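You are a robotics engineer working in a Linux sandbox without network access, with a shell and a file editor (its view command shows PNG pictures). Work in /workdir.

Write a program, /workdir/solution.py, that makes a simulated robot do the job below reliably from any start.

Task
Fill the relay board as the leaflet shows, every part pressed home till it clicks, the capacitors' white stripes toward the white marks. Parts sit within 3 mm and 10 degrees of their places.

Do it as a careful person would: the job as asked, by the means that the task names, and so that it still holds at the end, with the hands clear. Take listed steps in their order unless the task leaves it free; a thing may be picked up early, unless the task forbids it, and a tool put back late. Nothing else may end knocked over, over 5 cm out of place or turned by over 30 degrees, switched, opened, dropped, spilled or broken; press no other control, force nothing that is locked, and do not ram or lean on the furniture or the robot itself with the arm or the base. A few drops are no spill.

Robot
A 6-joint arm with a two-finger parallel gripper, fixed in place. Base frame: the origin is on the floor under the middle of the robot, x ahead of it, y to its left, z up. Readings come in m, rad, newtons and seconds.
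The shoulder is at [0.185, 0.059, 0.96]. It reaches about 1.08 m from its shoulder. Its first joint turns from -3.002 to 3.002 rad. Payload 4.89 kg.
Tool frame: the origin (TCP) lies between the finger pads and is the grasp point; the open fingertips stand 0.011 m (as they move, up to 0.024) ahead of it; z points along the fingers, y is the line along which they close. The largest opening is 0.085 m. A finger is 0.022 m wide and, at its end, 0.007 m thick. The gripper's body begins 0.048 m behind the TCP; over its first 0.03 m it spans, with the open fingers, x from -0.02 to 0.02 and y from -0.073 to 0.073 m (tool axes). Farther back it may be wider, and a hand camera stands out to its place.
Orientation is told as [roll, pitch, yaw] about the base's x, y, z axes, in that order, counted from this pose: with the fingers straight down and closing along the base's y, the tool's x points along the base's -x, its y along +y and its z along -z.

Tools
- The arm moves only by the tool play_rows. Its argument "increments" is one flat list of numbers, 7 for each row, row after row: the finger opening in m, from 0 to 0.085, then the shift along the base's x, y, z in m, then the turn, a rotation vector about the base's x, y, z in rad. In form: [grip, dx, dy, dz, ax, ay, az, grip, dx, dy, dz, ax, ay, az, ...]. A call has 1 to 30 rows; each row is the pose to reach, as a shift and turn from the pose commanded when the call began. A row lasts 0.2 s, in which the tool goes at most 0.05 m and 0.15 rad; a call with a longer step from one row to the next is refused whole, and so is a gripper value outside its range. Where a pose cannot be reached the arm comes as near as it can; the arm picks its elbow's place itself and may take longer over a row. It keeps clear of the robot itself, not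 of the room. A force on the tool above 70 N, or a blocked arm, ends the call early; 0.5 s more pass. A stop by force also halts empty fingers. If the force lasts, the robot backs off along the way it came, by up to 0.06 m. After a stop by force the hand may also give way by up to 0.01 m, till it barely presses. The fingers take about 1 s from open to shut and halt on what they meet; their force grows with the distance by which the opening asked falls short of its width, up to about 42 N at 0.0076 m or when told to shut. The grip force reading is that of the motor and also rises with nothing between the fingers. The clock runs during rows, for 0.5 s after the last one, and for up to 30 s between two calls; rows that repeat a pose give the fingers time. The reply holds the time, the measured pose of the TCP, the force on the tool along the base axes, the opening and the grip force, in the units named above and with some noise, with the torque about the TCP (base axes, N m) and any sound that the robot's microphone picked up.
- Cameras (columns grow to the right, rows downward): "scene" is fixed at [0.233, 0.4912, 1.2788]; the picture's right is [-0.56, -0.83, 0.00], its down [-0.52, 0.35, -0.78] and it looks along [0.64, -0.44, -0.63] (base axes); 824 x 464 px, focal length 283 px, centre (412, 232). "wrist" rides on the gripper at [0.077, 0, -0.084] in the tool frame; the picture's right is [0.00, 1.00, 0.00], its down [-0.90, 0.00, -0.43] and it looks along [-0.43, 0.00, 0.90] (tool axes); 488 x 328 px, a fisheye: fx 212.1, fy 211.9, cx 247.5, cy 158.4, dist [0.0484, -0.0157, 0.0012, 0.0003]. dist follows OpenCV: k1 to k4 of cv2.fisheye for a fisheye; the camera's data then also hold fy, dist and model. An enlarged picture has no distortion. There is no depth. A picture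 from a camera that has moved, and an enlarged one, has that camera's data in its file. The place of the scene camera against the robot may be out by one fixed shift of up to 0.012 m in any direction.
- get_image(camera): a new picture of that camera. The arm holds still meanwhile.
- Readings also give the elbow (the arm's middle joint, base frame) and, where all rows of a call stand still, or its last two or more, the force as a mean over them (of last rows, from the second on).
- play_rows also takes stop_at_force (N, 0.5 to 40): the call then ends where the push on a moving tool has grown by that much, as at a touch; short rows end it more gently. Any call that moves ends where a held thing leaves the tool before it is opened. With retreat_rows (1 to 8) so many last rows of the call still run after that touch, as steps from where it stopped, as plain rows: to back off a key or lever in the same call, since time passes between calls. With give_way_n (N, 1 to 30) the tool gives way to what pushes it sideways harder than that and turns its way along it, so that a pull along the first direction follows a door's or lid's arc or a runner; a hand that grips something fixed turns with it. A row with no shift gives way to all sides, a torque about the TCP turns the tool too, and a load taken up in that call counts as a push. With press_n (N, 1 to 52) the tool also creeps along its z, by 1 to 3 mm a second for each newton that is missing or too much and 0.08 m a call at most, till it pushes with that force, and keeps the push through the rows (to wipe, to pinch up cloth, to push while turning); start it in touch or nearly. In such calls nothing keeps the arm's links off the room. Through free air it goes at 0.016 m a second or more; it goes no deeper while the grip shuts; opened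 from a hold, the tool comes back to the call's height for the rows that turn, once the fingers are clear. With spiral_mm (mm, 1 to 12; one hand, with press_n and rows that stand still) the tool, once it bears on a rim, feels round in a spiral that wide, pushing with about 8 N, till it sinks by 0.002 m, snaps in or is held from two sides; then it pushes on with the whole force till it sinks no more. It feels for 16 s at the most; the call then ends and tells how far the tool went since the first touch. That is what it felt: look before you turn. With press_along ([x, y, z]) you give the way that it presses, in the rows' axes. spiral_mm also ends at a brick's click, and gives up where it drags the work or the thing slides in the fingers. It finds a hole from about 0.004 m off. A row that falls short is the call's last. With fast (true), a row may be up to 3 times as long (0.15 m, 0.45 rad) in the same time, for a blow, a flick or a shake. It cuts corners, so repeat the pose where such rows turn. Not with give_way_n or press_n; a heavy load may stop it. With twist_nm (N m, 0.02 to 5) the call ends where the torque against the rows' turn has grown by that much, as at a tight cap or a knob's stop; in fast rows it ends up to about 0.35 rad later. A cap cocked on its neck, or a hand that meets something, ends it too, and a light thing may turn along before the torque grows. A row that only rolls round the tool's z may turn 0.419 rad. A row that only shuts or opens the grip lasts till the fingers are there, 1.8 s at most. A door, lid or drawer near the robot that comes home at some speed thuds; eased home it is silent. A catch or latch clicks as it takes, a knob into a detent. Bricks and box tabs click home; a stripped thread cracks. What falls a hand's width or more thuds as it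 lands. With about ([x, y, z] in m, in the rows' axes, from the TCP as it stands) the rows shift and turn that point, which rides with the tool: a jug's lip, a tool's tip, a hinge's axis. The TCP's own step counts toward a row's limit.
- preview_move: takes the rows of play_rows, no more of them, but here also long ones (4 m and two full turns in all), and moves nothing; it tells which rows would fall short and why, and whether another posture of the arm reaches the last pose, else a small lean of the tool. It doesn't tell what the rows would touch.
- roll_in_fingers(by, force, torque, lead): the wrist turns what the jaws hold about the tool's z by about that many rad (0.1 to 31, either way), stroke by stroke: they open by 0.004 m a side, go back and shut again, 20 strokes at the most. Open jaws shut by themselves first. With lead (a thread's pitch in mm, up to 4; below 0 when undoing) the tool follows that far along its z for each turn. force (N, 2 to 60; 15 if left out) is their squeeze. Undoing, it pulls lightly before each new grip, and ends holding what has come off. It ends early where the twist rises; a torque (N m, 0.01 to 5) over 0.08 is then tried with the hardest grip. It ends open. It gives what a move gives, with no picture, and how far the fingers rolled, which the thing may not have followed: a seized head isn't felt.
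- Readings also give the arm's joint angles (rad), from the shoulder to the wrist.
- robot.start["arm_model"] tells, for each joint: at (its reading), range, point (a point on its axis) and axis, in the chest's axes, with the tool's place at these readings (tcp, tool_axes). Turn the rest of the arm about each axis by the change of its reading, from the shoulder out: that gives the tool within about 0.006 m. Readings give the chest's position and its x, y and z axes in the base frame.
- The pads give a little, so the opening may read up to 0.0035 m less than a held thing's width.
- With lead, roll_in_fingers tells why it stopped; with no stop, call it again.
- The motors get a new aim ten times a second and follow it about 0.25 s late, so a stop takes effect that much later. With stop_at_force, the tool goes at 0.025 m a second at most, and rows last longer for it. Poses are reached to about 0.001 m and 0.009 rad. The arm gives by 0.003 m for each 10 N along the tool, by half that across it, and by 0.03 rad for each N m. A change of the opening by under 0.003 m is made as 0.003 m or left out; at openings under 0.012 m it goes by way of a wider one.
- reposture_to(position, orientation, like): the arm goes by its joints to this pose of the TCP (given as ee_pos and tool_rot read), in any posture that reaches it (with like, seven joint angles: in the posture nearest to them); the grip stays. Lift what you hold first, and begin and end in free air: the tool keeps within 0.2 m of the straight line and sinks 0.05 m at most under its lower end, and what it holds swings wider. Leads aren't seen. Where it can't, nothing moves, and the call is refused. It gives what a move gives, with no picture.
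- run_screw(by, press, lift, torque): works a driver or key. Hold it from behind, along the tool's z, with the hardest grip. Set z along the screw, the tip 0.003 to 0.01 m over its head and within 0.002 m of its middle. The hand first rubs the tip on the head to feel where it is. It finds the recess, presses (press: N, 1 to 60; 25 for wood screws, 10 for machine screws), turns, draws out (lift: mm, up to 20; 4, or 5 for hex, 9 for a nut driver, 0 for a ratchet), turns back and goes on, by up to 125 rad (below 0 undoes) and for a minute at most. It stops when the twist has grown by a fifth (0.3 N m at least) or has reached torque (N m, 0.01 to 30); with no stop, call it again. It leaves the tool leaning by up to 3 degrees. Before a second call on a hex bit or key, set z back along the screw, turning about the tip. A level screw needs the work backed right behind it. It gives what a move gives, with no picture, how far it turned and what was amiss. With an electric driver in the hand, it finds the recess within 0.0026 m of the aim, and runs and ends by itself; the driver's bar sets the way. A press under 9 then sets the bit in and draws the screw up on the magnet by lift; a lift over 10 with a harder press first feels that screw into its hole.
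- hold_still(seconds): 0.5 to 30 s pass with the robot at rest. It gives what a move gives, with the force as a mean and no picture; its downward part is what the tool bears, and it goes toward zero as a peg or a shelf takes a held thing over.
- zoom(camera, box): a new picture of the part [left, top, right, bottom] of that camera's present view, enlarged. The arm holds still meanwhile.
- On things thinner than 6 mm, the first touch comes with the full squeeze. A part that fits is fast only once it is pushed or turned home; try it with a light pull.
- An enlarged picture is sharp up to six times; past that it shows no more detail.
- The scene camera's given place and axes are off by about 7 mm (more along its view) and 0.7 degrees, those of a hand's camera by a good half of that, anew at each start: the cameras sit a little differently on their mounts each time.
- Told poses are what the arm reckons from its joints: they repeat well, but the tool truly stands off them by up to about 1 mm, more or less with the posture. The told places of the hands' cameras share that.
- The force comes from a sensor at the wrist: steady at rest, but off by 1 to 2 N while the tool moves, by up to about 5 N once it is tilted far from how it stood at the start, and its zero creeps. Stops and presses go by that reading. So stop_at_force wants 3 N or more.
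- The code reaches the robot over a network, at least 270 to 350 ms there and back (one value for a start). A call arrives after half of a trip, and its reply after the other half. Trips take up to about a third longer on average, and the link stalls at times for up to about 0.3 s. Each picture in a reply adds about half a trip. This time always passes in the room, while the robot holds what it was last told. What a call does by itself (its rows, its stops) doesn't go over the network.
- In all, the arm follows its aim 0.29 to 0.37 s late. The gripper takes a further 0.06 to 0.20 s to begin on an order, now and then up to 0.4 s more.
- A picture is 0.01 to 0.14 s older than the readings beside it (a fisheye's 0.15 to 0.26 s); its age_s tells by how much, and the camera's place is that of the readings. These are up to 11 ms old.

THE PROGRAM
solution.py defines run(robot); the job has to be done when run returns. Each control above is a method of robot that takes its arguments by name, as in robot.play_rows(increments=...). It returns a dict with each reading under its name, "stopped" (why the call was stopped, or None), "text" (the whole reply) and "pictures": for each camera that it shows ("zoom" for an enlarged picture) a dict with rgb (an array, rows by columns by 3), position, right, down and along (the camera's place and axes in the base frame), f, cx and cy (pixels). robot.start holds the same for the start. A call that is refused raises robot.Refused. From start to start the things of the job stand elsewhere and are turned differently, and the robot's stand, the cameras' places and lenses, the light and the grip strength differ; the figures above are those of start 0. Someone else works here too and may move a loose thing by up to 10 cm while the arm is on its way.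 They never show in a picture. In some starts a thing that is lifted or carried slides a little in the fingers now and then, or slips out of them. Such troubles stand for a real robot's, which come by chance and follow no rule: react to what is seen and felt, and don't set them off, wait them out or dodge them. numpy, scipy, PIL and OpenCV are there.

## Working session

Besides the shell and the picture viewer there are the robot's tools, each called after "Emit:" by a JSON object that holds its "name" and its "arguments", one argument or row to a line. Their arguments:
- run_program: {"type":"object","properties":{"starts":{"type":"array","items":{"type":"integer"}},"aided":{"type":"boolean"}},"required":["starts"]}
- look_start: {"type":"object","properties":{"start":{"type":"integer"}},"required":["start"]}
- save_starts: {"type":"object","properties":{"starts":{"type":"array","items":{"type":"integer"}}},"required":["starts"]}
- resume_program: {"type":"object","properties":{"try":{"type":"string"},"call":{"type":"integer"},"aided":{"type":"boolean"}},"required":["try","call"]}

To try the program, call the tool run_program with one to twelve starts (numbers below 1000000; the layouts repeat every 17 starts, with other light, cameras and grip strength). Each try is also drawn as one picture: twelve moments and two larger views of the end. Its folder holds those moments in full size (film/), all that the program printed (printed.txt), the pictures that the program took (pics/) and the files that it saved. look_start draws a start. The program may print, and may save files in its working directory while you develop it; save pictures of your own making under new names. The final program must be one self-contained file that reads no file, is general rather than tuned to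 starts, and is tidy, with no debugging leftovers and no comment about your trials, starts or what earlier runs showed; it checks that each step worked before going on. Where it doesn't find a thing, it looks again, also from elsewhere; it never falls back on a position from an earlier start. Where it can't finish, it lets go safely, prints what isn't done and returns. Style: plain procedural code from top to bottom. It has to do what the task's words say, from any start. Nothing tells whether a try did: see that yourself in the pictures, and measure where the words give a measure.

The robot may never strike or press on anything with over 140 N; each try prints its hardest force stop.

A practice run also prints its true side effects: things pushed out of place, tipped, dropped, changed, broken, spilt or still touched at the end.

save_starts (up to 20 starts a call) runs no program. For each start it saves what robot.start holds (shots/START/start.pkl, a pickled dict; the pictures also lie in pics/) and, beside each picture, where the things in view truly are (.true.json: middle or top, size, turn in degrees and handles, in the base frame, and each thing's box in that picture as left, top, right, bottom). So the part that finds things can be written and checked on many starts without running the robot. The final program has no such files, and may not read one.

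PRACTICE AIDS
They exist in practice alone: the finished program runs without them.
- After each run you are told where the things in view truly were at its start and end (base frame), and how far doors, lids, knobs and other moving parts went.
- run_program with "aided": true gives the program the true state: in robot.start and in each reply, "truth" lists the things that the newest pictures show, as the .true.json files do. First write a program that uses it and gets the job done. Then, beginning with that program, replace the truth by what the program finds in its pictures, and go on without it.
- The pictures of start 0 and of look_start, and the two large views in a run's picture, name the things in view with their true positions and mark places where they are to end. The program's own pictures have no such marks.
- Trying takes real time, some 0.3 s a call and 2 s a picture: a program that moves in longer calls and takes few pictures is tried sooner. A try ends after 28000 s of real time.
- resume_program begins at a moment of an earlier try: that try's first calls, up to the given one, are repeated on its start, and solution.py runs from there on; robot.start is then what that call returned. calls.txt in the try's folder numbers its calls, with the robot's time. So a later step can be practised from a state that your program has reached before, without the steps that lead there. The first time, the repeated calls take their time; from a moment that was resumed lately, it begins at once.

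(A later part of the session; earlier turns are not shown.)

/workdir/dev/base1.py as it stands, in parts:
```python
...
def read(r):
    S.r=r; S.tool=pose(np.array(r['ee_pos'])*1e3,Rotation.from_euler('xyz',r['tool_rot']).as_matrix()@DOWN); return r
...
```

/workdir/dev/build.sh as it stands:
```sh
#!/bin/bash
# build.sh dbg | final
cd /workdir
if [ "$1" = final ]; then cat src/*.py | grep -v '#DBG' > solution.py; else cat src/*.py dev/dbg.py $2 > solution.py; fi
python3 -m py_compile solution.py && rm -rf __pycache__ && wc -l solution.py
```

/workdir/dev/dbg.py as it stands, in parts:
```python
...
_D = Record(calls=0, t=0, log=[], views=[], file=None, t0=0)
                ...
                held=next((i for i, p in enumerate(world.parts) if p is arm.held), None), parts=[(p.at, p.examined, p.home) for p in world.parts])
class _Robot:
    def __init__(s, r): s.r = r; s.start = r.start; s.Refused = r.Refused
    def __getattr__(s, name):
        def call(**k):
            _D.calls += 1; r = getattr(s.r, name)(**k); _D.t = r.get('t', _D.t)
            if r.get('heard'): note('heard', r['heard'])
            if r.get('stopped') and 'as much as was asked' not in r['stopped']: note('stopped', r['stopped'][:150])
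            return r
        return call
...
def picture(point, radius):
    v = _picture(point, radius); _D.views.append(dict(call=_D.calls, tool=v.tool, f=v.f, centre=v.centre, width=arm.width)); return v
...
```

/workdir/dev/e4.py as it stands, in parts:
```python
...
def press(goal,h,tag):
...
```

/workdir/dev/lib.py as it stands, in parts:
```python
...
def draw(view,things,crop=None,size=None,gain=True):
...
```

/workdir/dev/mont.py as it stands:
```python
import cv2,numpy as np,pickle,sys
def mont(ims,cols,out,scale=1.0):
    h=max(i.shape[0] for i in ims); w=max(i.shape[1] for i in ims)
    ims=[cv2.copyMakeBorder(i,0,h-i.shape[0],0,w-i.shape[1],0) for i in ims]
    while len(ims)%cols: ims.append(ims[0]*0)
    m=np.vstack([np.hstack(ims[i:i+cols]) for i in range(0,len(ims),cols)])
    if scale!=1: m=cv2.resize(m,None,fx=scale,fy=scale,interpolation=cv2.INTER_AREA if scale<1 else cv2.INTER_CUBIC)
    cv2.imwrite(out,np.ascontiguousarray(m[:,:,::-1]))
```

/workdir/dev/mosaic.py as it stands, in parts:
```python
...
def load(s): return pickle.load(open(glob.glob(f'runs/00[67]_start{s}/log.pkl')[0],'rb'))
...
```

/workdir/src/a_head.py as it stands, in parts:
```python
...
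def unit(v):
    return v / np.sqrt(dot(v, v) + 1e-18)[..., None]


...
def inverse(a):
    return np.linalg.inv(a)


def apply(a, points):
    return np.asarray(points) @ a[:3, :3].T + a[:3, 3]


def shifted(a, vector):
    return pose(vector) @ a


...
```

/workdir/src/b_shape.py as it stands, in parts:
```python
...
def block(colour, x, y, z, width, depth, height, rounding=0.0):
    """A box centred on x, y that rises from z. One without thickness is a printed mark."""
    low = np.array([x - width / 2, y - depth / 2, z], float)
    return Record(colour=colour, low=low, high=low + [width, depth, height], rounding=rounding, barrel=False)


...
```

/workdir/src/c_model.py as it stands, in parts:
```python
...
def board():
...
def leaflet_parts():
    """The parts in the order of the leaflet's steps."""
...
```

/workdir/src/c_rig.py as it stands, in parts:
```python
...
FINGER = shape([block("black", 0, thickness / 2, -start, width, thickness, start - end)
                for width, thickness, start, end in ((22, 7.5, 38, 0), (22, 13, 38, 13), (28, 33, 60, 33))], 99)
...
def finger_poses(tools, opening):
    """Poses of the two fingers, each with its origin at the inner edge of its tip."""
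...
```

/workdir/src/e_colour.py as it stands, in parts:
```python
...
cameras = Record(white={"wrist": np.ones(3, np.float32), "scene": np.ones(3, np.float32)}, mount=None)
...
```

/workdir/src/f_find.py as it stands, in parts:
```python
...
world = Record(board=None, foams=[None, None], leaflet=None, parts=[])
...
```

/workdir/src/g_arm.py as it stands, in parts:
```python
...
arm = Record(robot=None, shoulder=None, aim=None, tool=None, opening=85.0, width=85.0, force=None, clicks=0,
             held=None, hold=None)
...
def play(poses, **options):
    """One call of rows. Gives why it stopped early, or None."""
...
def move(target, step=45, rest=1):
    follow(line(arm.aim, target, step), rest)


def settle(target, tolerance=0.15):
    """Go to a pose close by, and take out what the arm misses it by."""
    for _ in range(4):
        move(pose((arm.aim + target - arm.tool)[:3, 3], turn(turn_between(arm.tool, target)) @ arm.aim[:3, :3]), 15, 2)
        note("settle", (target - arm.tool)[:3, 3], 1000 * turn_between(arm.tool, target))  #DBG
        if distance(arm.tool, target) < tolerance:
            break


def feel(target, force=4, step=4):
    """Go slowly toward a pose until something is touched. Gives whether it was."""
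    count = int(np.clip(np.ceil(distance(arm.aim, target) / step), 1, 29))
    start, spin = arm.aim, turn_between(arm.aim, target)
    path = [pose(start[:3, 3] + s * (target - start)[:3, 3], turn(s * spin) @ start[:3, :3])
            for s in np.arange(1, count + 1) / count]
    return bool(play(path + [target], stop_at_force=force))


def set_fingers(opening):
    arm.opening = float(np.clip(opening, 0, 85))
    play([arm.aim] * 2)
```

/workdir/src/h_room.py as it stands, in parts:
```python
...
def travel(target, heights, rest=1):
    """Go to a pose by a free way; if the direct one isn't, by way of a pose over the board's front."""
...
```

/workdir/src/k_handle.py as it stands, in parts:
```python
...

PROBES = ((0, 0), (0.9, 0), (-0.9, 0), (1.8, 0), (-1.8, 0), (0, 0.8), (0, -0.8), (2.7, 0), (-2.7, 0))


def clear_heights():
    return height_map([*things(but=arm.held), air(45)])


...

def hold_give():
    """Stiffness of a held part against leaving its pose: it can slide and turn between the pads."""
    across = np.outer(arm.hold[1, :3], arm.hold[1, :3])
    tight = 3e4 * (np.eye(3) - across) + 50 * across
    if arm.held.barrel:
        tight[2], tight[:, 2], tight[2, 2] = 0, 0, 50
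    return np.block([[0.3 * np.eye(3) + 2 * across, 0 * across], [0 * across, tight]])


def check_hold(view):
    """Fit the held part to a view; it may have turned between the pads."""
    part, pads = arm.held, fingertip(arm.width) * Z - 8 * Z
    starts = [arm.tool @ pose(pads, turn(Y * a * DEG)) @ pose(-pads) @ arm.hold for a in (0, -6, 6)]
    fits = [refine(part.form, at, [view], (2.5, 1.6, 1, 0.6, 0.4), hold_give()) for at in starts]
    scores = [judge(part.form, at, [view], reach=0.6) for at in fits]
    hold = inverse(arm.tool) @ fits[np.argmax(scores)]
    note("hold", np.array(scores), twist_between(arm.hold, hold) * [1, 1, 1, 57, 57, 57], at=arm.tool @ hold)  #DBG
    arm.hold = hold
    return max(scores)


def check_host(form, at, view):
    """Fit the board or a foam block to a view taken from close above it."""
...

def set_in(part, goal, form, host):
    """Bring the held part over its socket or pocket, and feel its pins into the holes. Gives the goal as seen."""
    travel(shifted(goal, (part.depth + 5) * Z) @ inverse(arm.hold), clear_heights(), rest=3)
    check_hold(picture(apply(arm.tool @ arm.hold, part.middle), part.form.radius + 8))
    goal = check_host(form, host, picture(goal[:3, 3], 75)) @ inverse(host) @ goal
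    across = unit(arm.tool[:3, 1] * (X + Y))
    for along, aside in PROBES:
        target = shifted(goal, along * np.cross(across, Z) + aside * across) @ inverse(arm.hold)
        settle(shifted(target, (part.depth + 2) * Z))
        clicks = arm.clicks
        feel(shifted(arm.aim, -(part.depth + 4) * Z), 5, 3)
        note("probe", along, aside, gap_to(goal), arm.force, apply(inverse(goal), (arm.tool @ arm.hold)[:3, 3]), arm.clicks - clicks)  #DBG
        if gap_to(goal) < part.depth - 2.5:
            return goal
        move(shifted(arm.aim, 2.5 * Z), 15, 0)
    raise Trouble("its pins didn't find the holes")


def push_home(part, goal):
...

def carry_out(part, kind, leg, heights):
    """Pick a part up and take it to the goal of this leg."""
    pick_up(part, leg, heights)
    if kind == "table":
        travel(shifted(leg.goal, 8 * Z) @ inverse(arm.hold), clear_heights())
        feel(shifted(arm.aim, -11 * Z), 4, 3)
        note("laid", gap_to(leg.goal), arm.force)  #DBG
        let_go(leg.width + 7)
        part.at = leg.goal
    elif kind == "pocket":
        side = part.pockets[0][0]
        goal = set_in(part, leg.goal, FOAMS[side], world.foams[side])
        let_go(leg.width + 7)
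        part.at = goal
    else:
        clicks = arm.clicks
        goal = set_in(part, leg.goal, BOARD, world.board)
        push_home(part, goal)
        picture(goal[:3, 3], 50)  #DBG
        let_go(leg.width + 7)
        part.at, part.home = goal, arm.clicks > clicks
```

View /workdir/runs/012_start0/film.png

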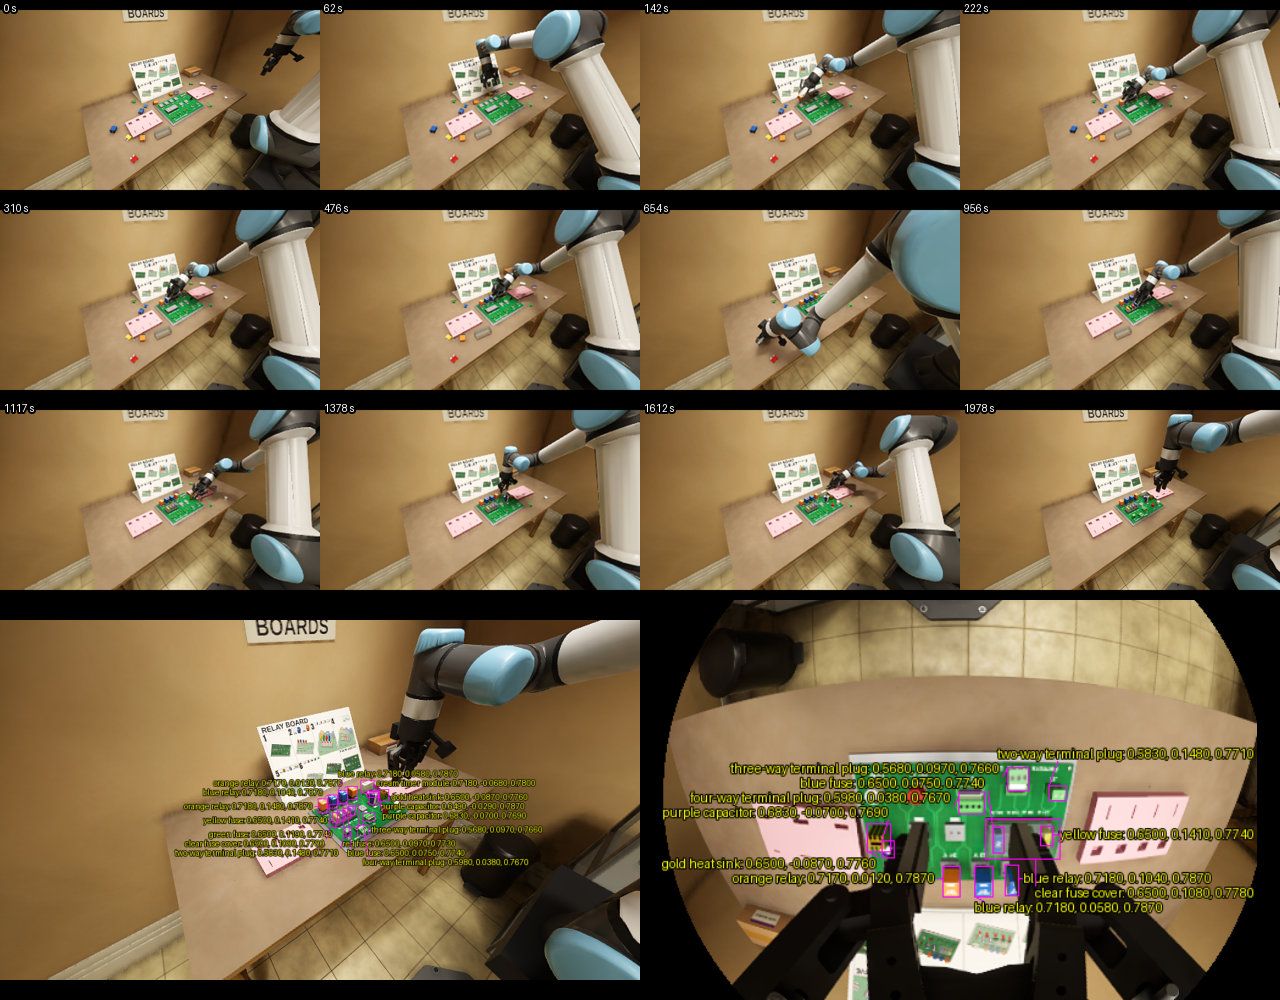

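```bash
cd /workdir && cat > dev/show.py <<'E'
import sys,re
f=sys.argv[1]; a=int(sys.argv[2]) if len(sys.argv)>2 else 0; b=int(sys.argv[3]) if len(sys.argv)>3 else 1e9
skip=sys.argv[4].split(',') if len(sys.argv)>4 else []
last=None; out=''
for l in open(f'/workdir/runs/{f}/log.txt'):
    w=l.split(); n=int(w[0])
    if not a<=n<=b or w[1] in ['settle']+skip: continue
    nums=re.findall(r'-?\d+\.?\d*',l)[1:]
    if w[1]=='push': out+=('' if last=='push' else f'\n{n} push')+f' {float(nums[0]):.1f}:{float(nums[3]):.0f}'; last='push'
    elif w[1]=='heard' and last in('push',): out+=' *'+w[2]
    elif w[1]=='probe': out+=('' if last=='probe' else f'\n{n} probe')+f' ({float(nums[6]):.1f},{float(nums[7]):.1f})>{float(nums[2]):.1f}'; last='probe'
    else: out+='\n'+re.sub(r'(\.\d)\d',r'\1',l.rstrip()) if w[1] not in('examine','hold','before','host') else '\n'+l.rstrip(); last=w[1]
print(out)
E
python3 dev/show.py 012_start0 420 2000 gripped,before,examine; python3 dev/show.py 012_start7 320 2000 gripped,before,examine,host
```

```text
420 probe (0.1,0.2)>7.4
421 push 7.9:-1 7.3:2 6.9:4 6.1:7 5.9:7 5.4:10 4.8:12 4.5:13 *snap 0.6:8 0.5:12
437 LEG blue fuse table 95.0 True 12.0 0.6
448 laid 0.8 [-0.3 -0.6 1.1]
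450 LEG blue fuse socket 40.0 True 12.0 -0.5
459 hold [1.19 1.18 1.15] [0.25 0.15 0.11 0.00 0.75 -0.00]
460 host 0.58 [-0.13 0.12 0.12 0.28 -0.63 0.10]
465 probe (-0.0,0.3)>7.3
466 push 8.5:2 8.2:4 6.3:4 6.1:5 5.5:7 5.0:9 4.7:11 4.1:13 *snap 0.4:8 0.1:8
487 LEG fuse cover socket 0.0 False 12.0 0.9
496 hold [0.34 0.22 0.20] [-0.58 -0.09 0.38 0.04 -0.49 -0.05]
497 host 0.58 [-0.09 0.03 -0.02 0.06 0.07 0.68]
502 probe (0.3,-0.3)>2.3
503 push 2.1:3 2.0:5 2.0:8 1.9:10 *snap 0.7:13 0.7:15 0.7:17 0.7:20 0.7:22 0.7:27
521 LEG heat sink socket 55.0 False 12.0 -0.0
531 hold [0.67 0.67 0.66] [0.07 0.17 -0.12 -0.02 -0.03 -0.03]
532 host 0.61 [-0.37 0.19 -0.09 -0.24 0.02 -0.31]
537 probe (0.2,0.0)>19.1 (-0.7,-0.1)>15.6
544 push 14.8:1 13.9:1 12.6:2 11.1:2 10.5:2 8.9:2 8.4:2 6.8:2 6.2:2 4.5:2
561 LEG capacitor table 95.0 False 12.0 0.8
568 stopped stopped in row 9: the held thing left the tool; the commanded pose is now the measured one
568 TROUBLE capacitor the arm was stopped in row 9: the held thing left the tool; the commanded pose is now the measured one
574 LEG capacitor socket 55.0 False 12.0 -0.2
583 hold [0.82 0.69 0.89] [-0.23 -0.21 -0.13 0.08 0.07 0.07]
584 host 0.68 [-0.20 -0.25 0.18 -0.18 0.04 0.56]
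589 probe (-0.7,-0.2)>7.8 (0.2,0.1)>6.5 (-0.1,-0.0)>7.3 (1.6,0.4)>6.5 (-1.6,-0.1)>6.4 (0.1,0.3)>5.6 (0.7,-0.0)>5.5 (2.8,1.1)>6.2 (-2.9,-0.8)>6.2
638 TROUBLE capacitor its pins didn't find the holes
645 LEG timer pocket 55.0 False 12.0 0.2
655 hold [0.86 0.68 0.13] [0.18 -2.01 -1.23 1.68 -0.01 -0.00]
656 host 0.71 [-0.55 -0.01 -0.19 -0.06 0.06 -0.90]
661 probe (0.4,-0.3)>-0.0
663 LEG timer socket 0.0 False 12.0 0.9
672 hold [0.21 0.19 0.15] [-0.13 0.89 -1.56 -1.10 -0.05 0.03]
673 host 0.69 [-0.02 0.00 0.09 0.04 0.07 0.65]
678 probe (-0.6,0.9)>4.8
679 push 5.0:4 4.6:5 4.1:7 3.7:9 2.9:10 2.5:12 2.0:14 *snap -1.8:11 -1.8:11 -1.8:13
696 LEG red knob socket 15.0 False 12.0 0.2
706 hold [1.21 1.22 0.56] [-1.77 -0.87 0.47 -0.54 0.88 -0.26]
707 host 0.63 [0.31 0.04 -0.08 0.09 0.05 1.07]
712 probe (-0.6,-0.0)>8.5
713 push 8.4:3 6.5:2 5.7:2 4.5:3 2.9:3 1.8:3 0.6:3 -0.7:2 -0.8:3 -1.0:8
733 LEG white knob socket 0.0 False 12.0 0.7
741 hold [0.52 0.39 0.45] [0.17 -0.53 -0.21 0.09 0.14 -1.17]
742 host 0.47 [0.34 0.07 -0.06 0.23 -0.21 -0.82]
747 probe (0.2,-0.7)>2.1
748 push 2.0:4 2.0:6 1.9:11 1.9:13 1.9:15 *snap 0.8:16 0.7:19 0.8:21 0.7:26 -0.3:27
764 LEG 2-way plug table 90.0 False 12.0 0.3
773 laid 0.1 [0.4 -0.4 2.0]
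775 LEG 2-way plug socket 40.0 True 12.0 -0.2
784 hold [0.91 0.88 0.53] [0.25 0.19 -0.28 0.25 0.01 0.00]
785 host 0.49 [0.04 -0.40 0.02 -0.20 0.95 1.65]
790 probe (0.0,0.7)>6.3 (-0.2,0.8)>6.4 (0.1,0.1)>7.5 (-0.3,1.8)>5.8 (0.2,-0.8)>4.3
815 push 4.5:4 4.2:6 4.0:8 3.6:10 2.3:11 1.8:13 1.6:15 *snap -1.9:12 -1.9:13 -1.9:16
831 LEG 3-way plug socket 30.0 True 12.0 -0.1
841 hold [0.66 0.70 0.55] [0.25 1.28 -1.87 0.00 0.01 0.00]
842 host 0.48 [0.46 -0.23 -0.13 -0.40 0.52 0.01]
847 probe (0.2,-0.4)>7.2 (-0.2,-0.3)>8.6 (-0.0,-0.7)>6.8 (0.9,2.3)>8.5 (-0.1,-1.2)>5.6 (-1.0,-0.7)>9.1 (1.1,-1.0)>8.0 (-0.4,2.5)>8.2 (0.1,-1.8)>7.9
896 TROUBLE 3-way plug its pins didn't find the holes
903 LEG 4-way plug table 90.0 False 12.0 0.9
912 laid -0.2 [0.5 -1.3 1.8]
914 LEG 4-way plug socket 40.0 True 12.0 -0.2
924 hold [1.03 0.19 0.98] [0.18 -0.07 -2.75 0.02 0.01 0.00]
925 host 0.40 [0.26 0.11 -0.06 0.10 0.28 -0.94]
930 probe (0.7,0.5)>6.6 (0.2,0.5)>8.3 (-0.2,0.1)>7.7 (0.9,0.8)>7.9 (-0.5,-2.4)>8.1 (-0.4,0.5)>6.7 (0.2,0.5)>6.7 (0.9,2.6)>8.0 (0.4,-2.2)>7.7
979 TROUBLE 4-way plug its pins didn't find the holes

325 LEG yellow fuse socket 55.0 False 12.0 -0.1
335 hold [0.74 0.75 0.72] [0.23 -0.16 -0.60 0.01 -0.93 0.02]
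341 probe (0.4,-0.1)>9.0
342 push 9.0:4 8.3:5 7.7:7 5.9:6 5.8:10 5.2:11 4.8:12 4.2:15 3.7:18 3.5:19
358 LEG green fuse table 95.0 False 12.0 0.6
367 laid 0.3 [0.3 0.3 1.2]
369 LEG green fuse socket 45.0 False 12.0 -0.2
378 hold [0.70 0.64 0.47] [0.32 -0.19 -0.18 0.01 -0.32 -0.02]
384 probe (-0.2,0.2)>9.8 (0.1,0.4)>10.3 (-0.3,-0.0)>9.6 (2.3,-0.3)>12.1 (-1.7,0.0)>11.1 (-0.1,0.7)>10.7 (-0.6,-0.4)>7.4
421 push 7.6:0 6.8:3 6.0:5 5.7:7 5.1:9 4.3:12 4.0:13 *snap 0.8:9 -0.2:9 -0.4:11
438 LEG red fuse socket 45.0 False 12.0 -0.1
447 hold [0.77 0.78 0.52] [0.17 -0.37 -0.97 0.01 -0.98 0.03]
453 probe (-0.1,-0.3)>9.7 (0.6,0.4)>10.3 (0.1,-0.1)>10.3 (2.6,0.6)>11.5 (-2.6,0.4)>11.7 (-0.1,0.3)>9.3
484 push 9.3:4 8.1:6 7.4:7 5.6:6 5.3:8 4.6:10 4.1:12 3.8:14 3.2:15 *snap -0.5:10
501 LEG blue fuse socket 45.0 False 12.0 -0.2
511 hold [1.04 0.97 0.77] [0.32 -0.29 0.01 0.02 -0.61 0.03]
517 probe (-0.3,-0.1)>11.1 (0.1,0.1)>9.3
524 push 9.4:5 8.3:6 6.4:6 6.3:8 5.9:9 4.8:12 4.4:13 3.9:15 *snap 0.8:10 -0.0:10
540 LEG fuse cover socket 0.0 False 12.0 0.9
549 hold [0.54 0.52 0.29] [-0.56 -0.12 0.30 0.02 -0.77 -0.07]
555 probe (-0.1,-0.0)>2.4
556 push 2.3:4 2.2:6 2.1:9 2.0:11 1.9:14 1.6:18 1.5:21 1.4:23 *snap 0.4:24 0.3:26
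572 LEG heat sink table 90.0 False 12.0 0.9
582 laid 0.9 [0.7 0.2 1.3]
584 LEG heat sink socket 50.0 False 12.0 0.3
592 hold [0.67 0.67 0.63] [0.58 -0.15 -0.12 0.00 -0.29 -0.03]
598 probe (0.4,-0.5)>1.4
599 push 1.4:5 1.3:8 1.2:11 1.0:17 *snap 0.2:17 0.2:21 0.2:24 0.2:28 0.2:31 -0.6:32
616 LEG capacitor socket 50.0 False 12.0 0.2
626 hold [1.13 0.88 0.89] [0.03 -0.21 -0.52 -0.03 -0.14 2.39]
632 probe (-0.2,0.1)>7.2 (0.6,0.2)>7.6 (-1.3,-0.4)>7.3 (1.2,-0.0)>7.3 (-2.3,0.3)>5.9 (-0.1,-0.2)>7.4 (0.1,0.1)>7.2 (2.9,0.4)>6.2 (-2.6,-0.4)>6.1
681 TROUBLE capacitor its pins didn't find the holes
687 LEG capacitor socket 55.0 False 12.0 0.2
697 hold [0.96 0.80 0.93] [0.09 -0.14 -0.28 0.01 -0.22 0.30]
703 probe (0.2,-0.0)>5.8 (0.6,0.2)>5.6 (-1.6,-0.1)>5.5 (2.0,0.0)>6.2 (-1.8,-0.8)>6.3 (0.1,-0.1)>6.1 (0.1,0.1)>5.6 (2.5,-0.1)>6.2 (-3.3,0.1)>6.2
752 TROUBLE capacitor its pins didn't find the holes
764 LEG timer socket 35.0 True 12.0 -0.3
774 hold [0.52 0.43 0.24] [-0.32 0.15 0.05 -0.49 0.01 0.03]
780 probe (-0.0,-0.4)>7.0 (-0.2,-0.1)>6.4 (0.7,1.2)>7.9 (0.1,-0.9)>7.7 (0.1,2.4)>8.2 (0.6,-0.1)>7.9 (0.2,-0.1)>6.3 (0.5,-2.5)>7.8 (0.8,2.5)>7.8
829 TROUBLE timer its pins didn't find the holes
836 LEG red knob socket 45.0 False 12.0 0.0
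844 hold [0.41 0.42 0.46] [1.25 1.27 -0.28 4.63 -4.24 -4.27]
850 probe (-0.6,0.6)>12.7 (-0.3,-0.3)>12.8 (0.9,0.8)>2.8
863 push 2.9:4 2.7:7 2.1:10 1.7:13 1.6:14 *snap 0.7:18 0.7:22 0.6:25 0.6:28 0.5:31
879 LEG white knob socket 0.0 False 12.0 0.7
889 hold [0.35 0.41 0.32] [0.29 1.30 0.07 4.14 0.05 -0.97]
895 probe (0.1,0.3)>3.2
896 push 3.1:4 3.0:6 2.0:10 1.9:12 1.8:15 *snap 1.3:17 1.3:20 1.2:23 0.7:24 -0.6:24
912 LEG 2-way plug table 90.0 False 12.0 0.9
922 laid 0.3 [0.7 1.2 1.7]
924 LEG 2-way plug socket 40.0 True 12.0 -0.2
934 hold [0.90 0.96 0.83] [0.20 0.92 -0.42 1.34 0.01 0.00]
940 probe (-0.3,-0.9)>7.8 (-0.2,1.6)>6.4 (-0.5,1.1)>7.6 (0.2,1.5)>9.1 (-0.1,-1.5)>7.8 (-1.0,1.0)>7.1 (0.5,0.7)>6.4 (0.1,1.1)>8.3 (-0.4,-2.4)>7.7
988 TROUBLE 2-way plug its pins didn't find the holes
994 LEG 3-way plug socket 50.0 True 12.0 -0.3
1003 hold [1.10 0.97 1.22] [0.18 -1.39 -0.63 -4.68 0.01 0.01]
1006 TROUBLE 3-way plug the arm fell short
1013 LEG 4-way plug socket 45.0 False 12.0 0.0
1025 hold [0.30 0.28 0.02] [-0.09 -0.56 -0.73 -1.92 -0.00 0.01]
1031 probe (-0.4,-0.3)>7.9 (-0.7,-0.6)>7.8 (0.9,-0.6)>7.7 (0.2,-1.0)>7.3 (-0.1,2.6)>7.0 (1.2,-1.1)>7.6 (-0.9,-0.5)>6.7 (0.8,-1.5)>7.7 (0.3,2.4)>7.1
1079 TROUBLE 4-way plug its pins didn't find the holes
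```

```bash
cd /workdir && cat >> dev/lib.py <<'E'
def note(*a,**k): pass
def loadrun(name):
    L=pickle.load(open(f'/workdir/runs/{name}/log.pkl','rb')); L['name']=name; L['pics']=sorted(glob.glob(f'/workdir/runs/{name}/pics/*_zoom.png'),key=lambda f:int(f.split('/')[-1].split('_')[0])); setstate(L['state']); return L
def setstate(S):
    if not world.parts: world.parts=leaflet_parts()
    world.board,world.foams,world.leaflet,cameras.mount,cameras.white=S['board'],S['foams'],S['leaflet'],S['mount'],S['white']
    for p,(at,ex,home) in zip(world.parts,S['parts']): p.at,p.examined,p.home=at,ex,home
    arm.held=None if S['held'] is None else world.parts[S['held']]; arm.aim=S['aim']; arm.opening=S['opening']
def getview(L,i):
    d=L['views'][i]; rgb=cv2.imread(L['pics'][i])[...,::-1].copy()
    return Record(rgb=rgb,smooth=cv2.GaussianBlur(rgb.astype(np.float32),(0,0),0.8),camera=d['tool']@cameras.mount,tool=d['tool'],f=d['f'],centre=d['centre'],source='wrist',maps={},hand=[(FINGER,a) for a in finger_poses(d['tool'],d['width'])],width=d['width'])
def label(im,t): cv2.putText(im,t,(3,14),0,0.45,(255,255,0),1,cv2.LINE_AA); return im
E
cat > dev/vh.py <<'E'
# vh.py run:call ...  -> in-hand fits
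from lib import *
ims=[]
for a in sys.argv[1:]:
    name,calls=a.split(':'); L=loadrun(name)
    for c in map(int,calls.split(',')):
        e=next(e for e in L['log'] if e['call']==c and e['txt'].startswith('hold')); setstate(e['state']); v=getview(L,e['nviews']-1); p=arm.held
        ims.append(label(draw(v,[(p.form,e['at'])],(apply(e['at'],p.middle),p.form.radius+3),330),f'{c} {p.name}'))
mont(ims,4,'/workdir/v/a.png')
E
export OMP_NUM_THREADS=1 OPENBLAS_NUM_THREADS=1; ls runs/012_start0/pics | wc -l; python3 -c "
import pickle;print(len(pickle.load(open('runs/012_start0/log.pkl','rb'))['views']))"; python3 dev/vh.py 012_start0:46,336,414,496,583,655,672,706,741,784,841,924 012_start7:774,844,889,1025
```

```text
258
127
```

View /workdir/v/a.png

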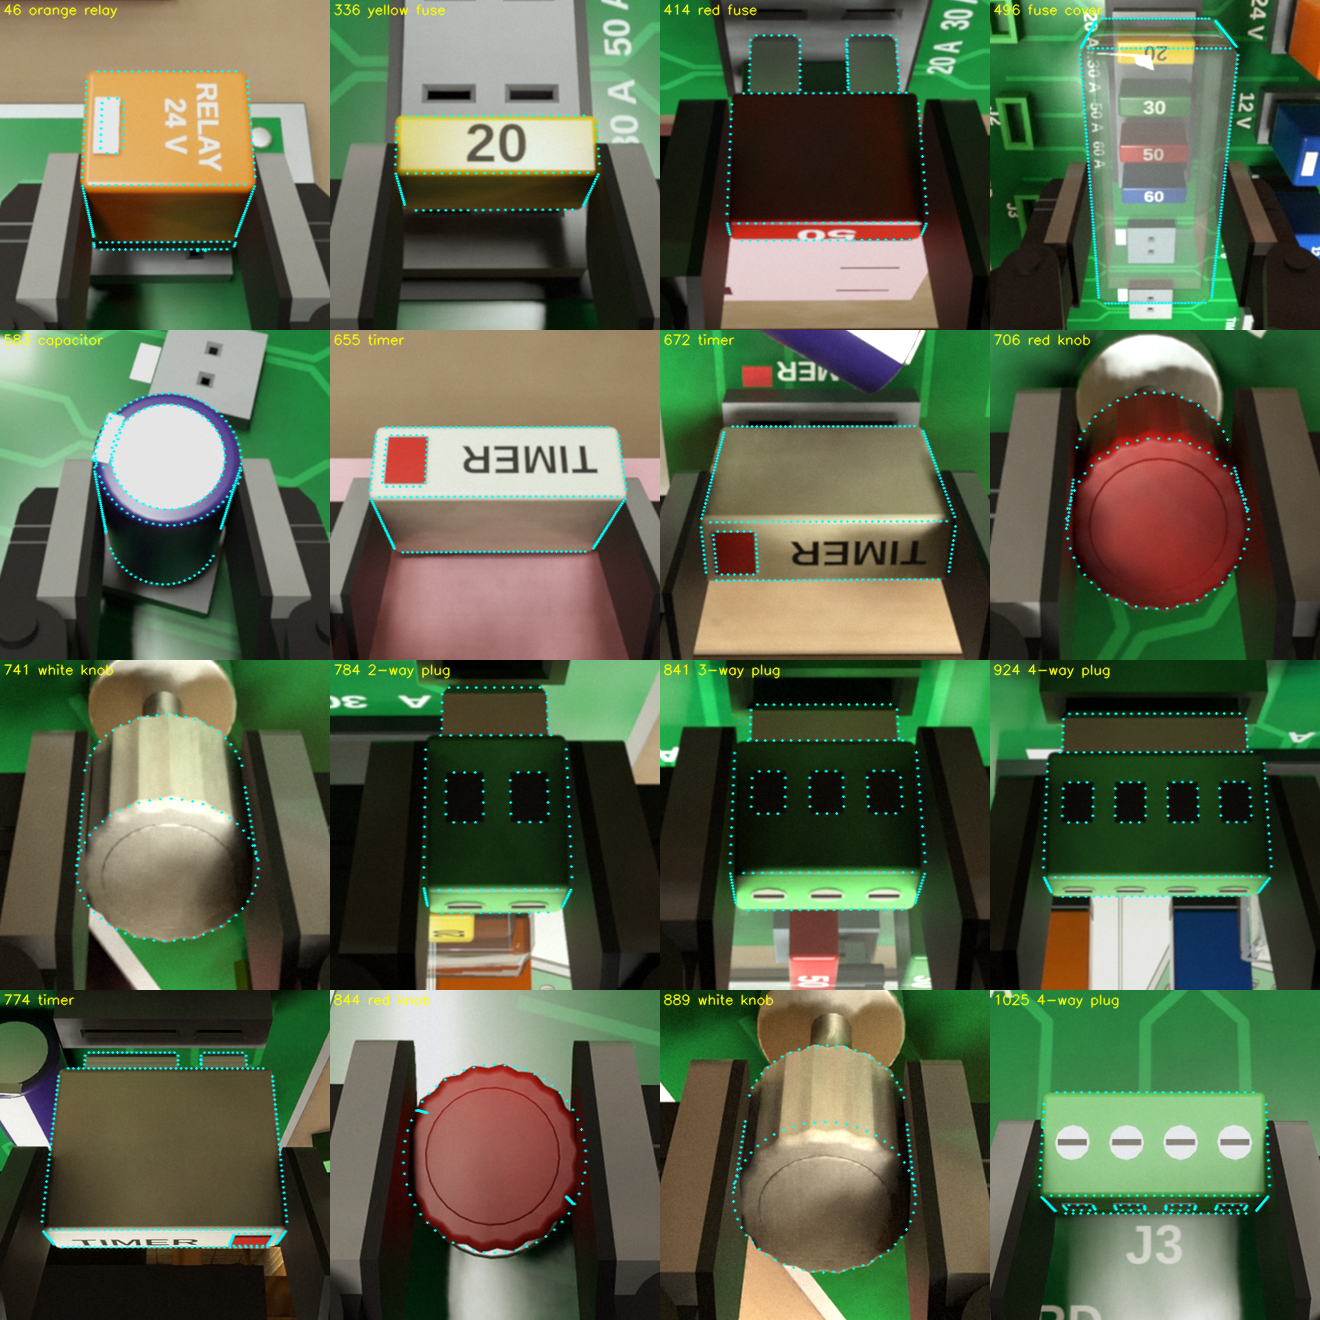

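```bash
cd /workdir && grep -A3 -h "LEG.*knob" runs/012_start*/log.txt | grep gripped | cut -c1-40; grep -h gripped runs/012_start0/log.txt | cut -d' ' -f3,4 | sort | uniq -c | tr '\n' ';'; sed -n 560,572p runs/012_start0/calls.txt | cut -c1-200; python3 dev/show.py 012_start0 555 575; python3 dev/show.py 012_start7 990 1010
python3 - <<'E'
p='/workdir/src/g_arm.py'; s=open(p).read()
a=s.index('def settle('); b=s.index('def feel(')
s=s[:a]+s[b:]
s=s.replace('''def set_fingers(''','''def press(force, spiral=None):
    """Push straight down with this force; with spiral, feel round for a hole first, so many millimetres wide."""
    play([arm.aim] * 3, press_n=force, press_along=[0, 0, -1], **({"spiral_mm": spiral} if spiral else {}))
    arm.aim = arm.tool


def set_fingers(''')
open(p,'w').write(s)
p='/workdir/src/k_handle.py'; s=open(p).read()
a=s.index('def set_in('); b=s.index('def carry_out(')
s=s[:a]+'''def set_in(part, goal, form, host, force):
    """Bring the held part over its socket or pocket, and feel its pins into the holes. Gives the goal as seen."""
    travel(shifted(goal, (part.depth + 5) * Z) @ inverse(arm.hold), clear_heights(), rest=3)
    view = picture(apply(arm.tool @ arm.hold, part.middle), part.form.radius + 8)
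    check_hold(view)
    goal = check_host(form, host, picture(goal[:3, 3], 75)) @ inverse(host) @ goal
    move(shifted(goal, (part.depth + 2) * Z) @ inverse(arm.hold))
    note("over", apply(inverse(goal), (arm.tool @ arm.hold)[:3, 3]), arm.force)  #DBG
    clicks = arm.clicks
    press(force, 3)
    note("pressed", apply(inverse(goal), (arm.tool @ arm.hold)[:3, 3]), arm.force, arm.clicks - clicks, _D.last)  #DBG
    play([arm.aim] * 3)  #DBG
    note("after", apply(inverse(goal), (arm.tool @ arm.hold)[:3, 3]), arm.force)  #DBG
    if arm.force[2] > 6:
        move(shifted(arm.aim, 0.25 * arm.force[2] * Z))
        note("eased", apply(inverse(goal), (arm.tool @ arm.hold)[:3, 3]), arm.force)  #DBG
    return goal


'''+s[b:]
s=s.replace("FOAMS[side], world.foams[side])","FOAMS[side], world.foams[side], 8)").replace("BOARD, world.board)\n        push_home(part, goal)","BOARD, world.board, 32)")
s=s.replace('''def hold_give():''','''def hold_give(view):''').replace("hold_give())","hold_give(view))")
s=s.replace('''    return np.block([[0.3 * np.eye(3) + 2 * across,''','''    sight = unit(apply(inverse(arm.tool @ arm.hold), view.camera[:3, 3]) - arm.held.middle)
    return np.block([[0.3 * np.eye(3) + 2 * across + 30 * np.outer(sight, sight),''')
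s=s.replace("PROBES = ((0, 0), (0.9, 0), (-0.9, 0), (1.8, 0), (-1.8, 0), (0, 0.8), (0, -0.8), (2.7, 0), (-2.7, 0))\n\n\n","")
open(p,'w').write(s)
p='/workdir/dev/dbg.py'; s=open(p).read()
s=s.replace("_D.t = r.get('t', _D.t)","_D.last = f\"{r.get('t', 0) - _D.t:.1f}s {r.get('stopped')} \" + str({a: b for a, b in r.items() if a not in _KNOWN}); _D.t = r.get('t', _D.t)")
s=s.replace("class _Robot:","_KNOWN = {'stopped','text','t','ee_pos','tool_rot','wrist_force','wrist_torque','gripper_width','finger_force','joint angles','elbow','pictures','truth','chest position','chest axes','arm_model','mean force',\"joints allow a turn about the tool's z of\"}\nclass _Robot:")
open(p,'w').write(s)
E
cat > dev/only.py <<'E'
_fit_part = fit_part
def fit_part(part):
    import os
    k = int(''.join(c for c in os.getcwd().split('start')[-1] if c.isdigit()) or 0) if 'start' in os.getcwd() else int(abs(world.board[1, 3]) * 7) 
    i = next(i for i, p in enumerate(world.parts) if p is part)
    if i in ((0, 4, 10, 13, 15), (1, 5, 11, 12, 16), (2, 9, 14, 17))[k % 3]: _fit_part(part)
E
dev/build.sh dbg dev/only.py; (sleep 200; top -b -n 3 -d 20 | grep -A12 'PID USER' | cut -c1-90 | tail -13 > /workdir/v/top.txt) >/dev/null 2>&1 &
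```

```text
702 gripped 20.80 20.40 [0.00 -1.23 1.11
738 gripped 20.80 19.90 [0.46 -1.37 1.12
841 gripped 20.80 20.50 [-0.59 -1.15 0.6
885 gripped 20.80 20.50 [0.35 -0.45 1.08
      1 17.04 17.20;      1 20.80 19.90;      1 20.80 20.40;      1 24.66 24.80;      1 25.00 24.80;      1 25.10 24.80;      1 25.10 25.20;      1 26.40 27.30;      4 27.90 27.90;      6 29.00 29.20;      2 32.28 32.30;      1 32.90 32.80;      1 40.90 41.20;      2 50.00 50.00;560 1140.9 s play_rows
561 1141.2 s zoom
562 1155.0 s play_rows
563 1155.3 s zoom
564 1156.9 s play_rows
565 1160.1 s play_rows
566 1162.1 s play_rows
567 1164.3 s play_rows
568 1167.1 s play_rows
569 1168.7 s play_rows
570 1171.0 s play_rows
571 1175.5 s play_rows
572 1175.8 s zoom

561 examine capacitor 2 1.39 0.17
561 LEG capacitor table 95.0 False 12.0 0.8
563 before grip 1.39 [0.03 -0.12 -0.11 -0.02 0.15 -0.08]
566 gripped 25.1 25.2 [0.3 -1.1 0.5] [0.1 -0.1 -0.1 -0.1 -0.0 -0.0]
568 stopped stopped in row 9: the held thing left the tool; the commanded pose is now the measured one
568 TROUBLE capacitor the arm was stopped in row 9: the held thing left the tool; the commanded pose is now the measured one
574 examine capacitor 2 1.28 0.17
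574 LEG capacitor socket 55.0 False 12.0 -0.2

994 examine 3-way plug 2 1.39 0.26
994 LEG 3-way plug socket 50.0 True 12.0 -0.3
996 before grip 1.57 [0.02 -0.08 0.35 -0.17 0.10 0.01]
999 gripped 24.6 24.8 [1.0 0.4 1.6] [-0.0 -0.0 0.3 0.0 -0.1 0.0]
1003 hold [1.10 0.97 1.22] [0.18 -1.39 -0.63 -4.68 0.01 0.01]
1004 host 0.47 [0.15 -0.48 0.06 -0.12 -0.21 -0.15]
1006 TROUBLE 3-way plug the arm fell short
1463 solution.py
```

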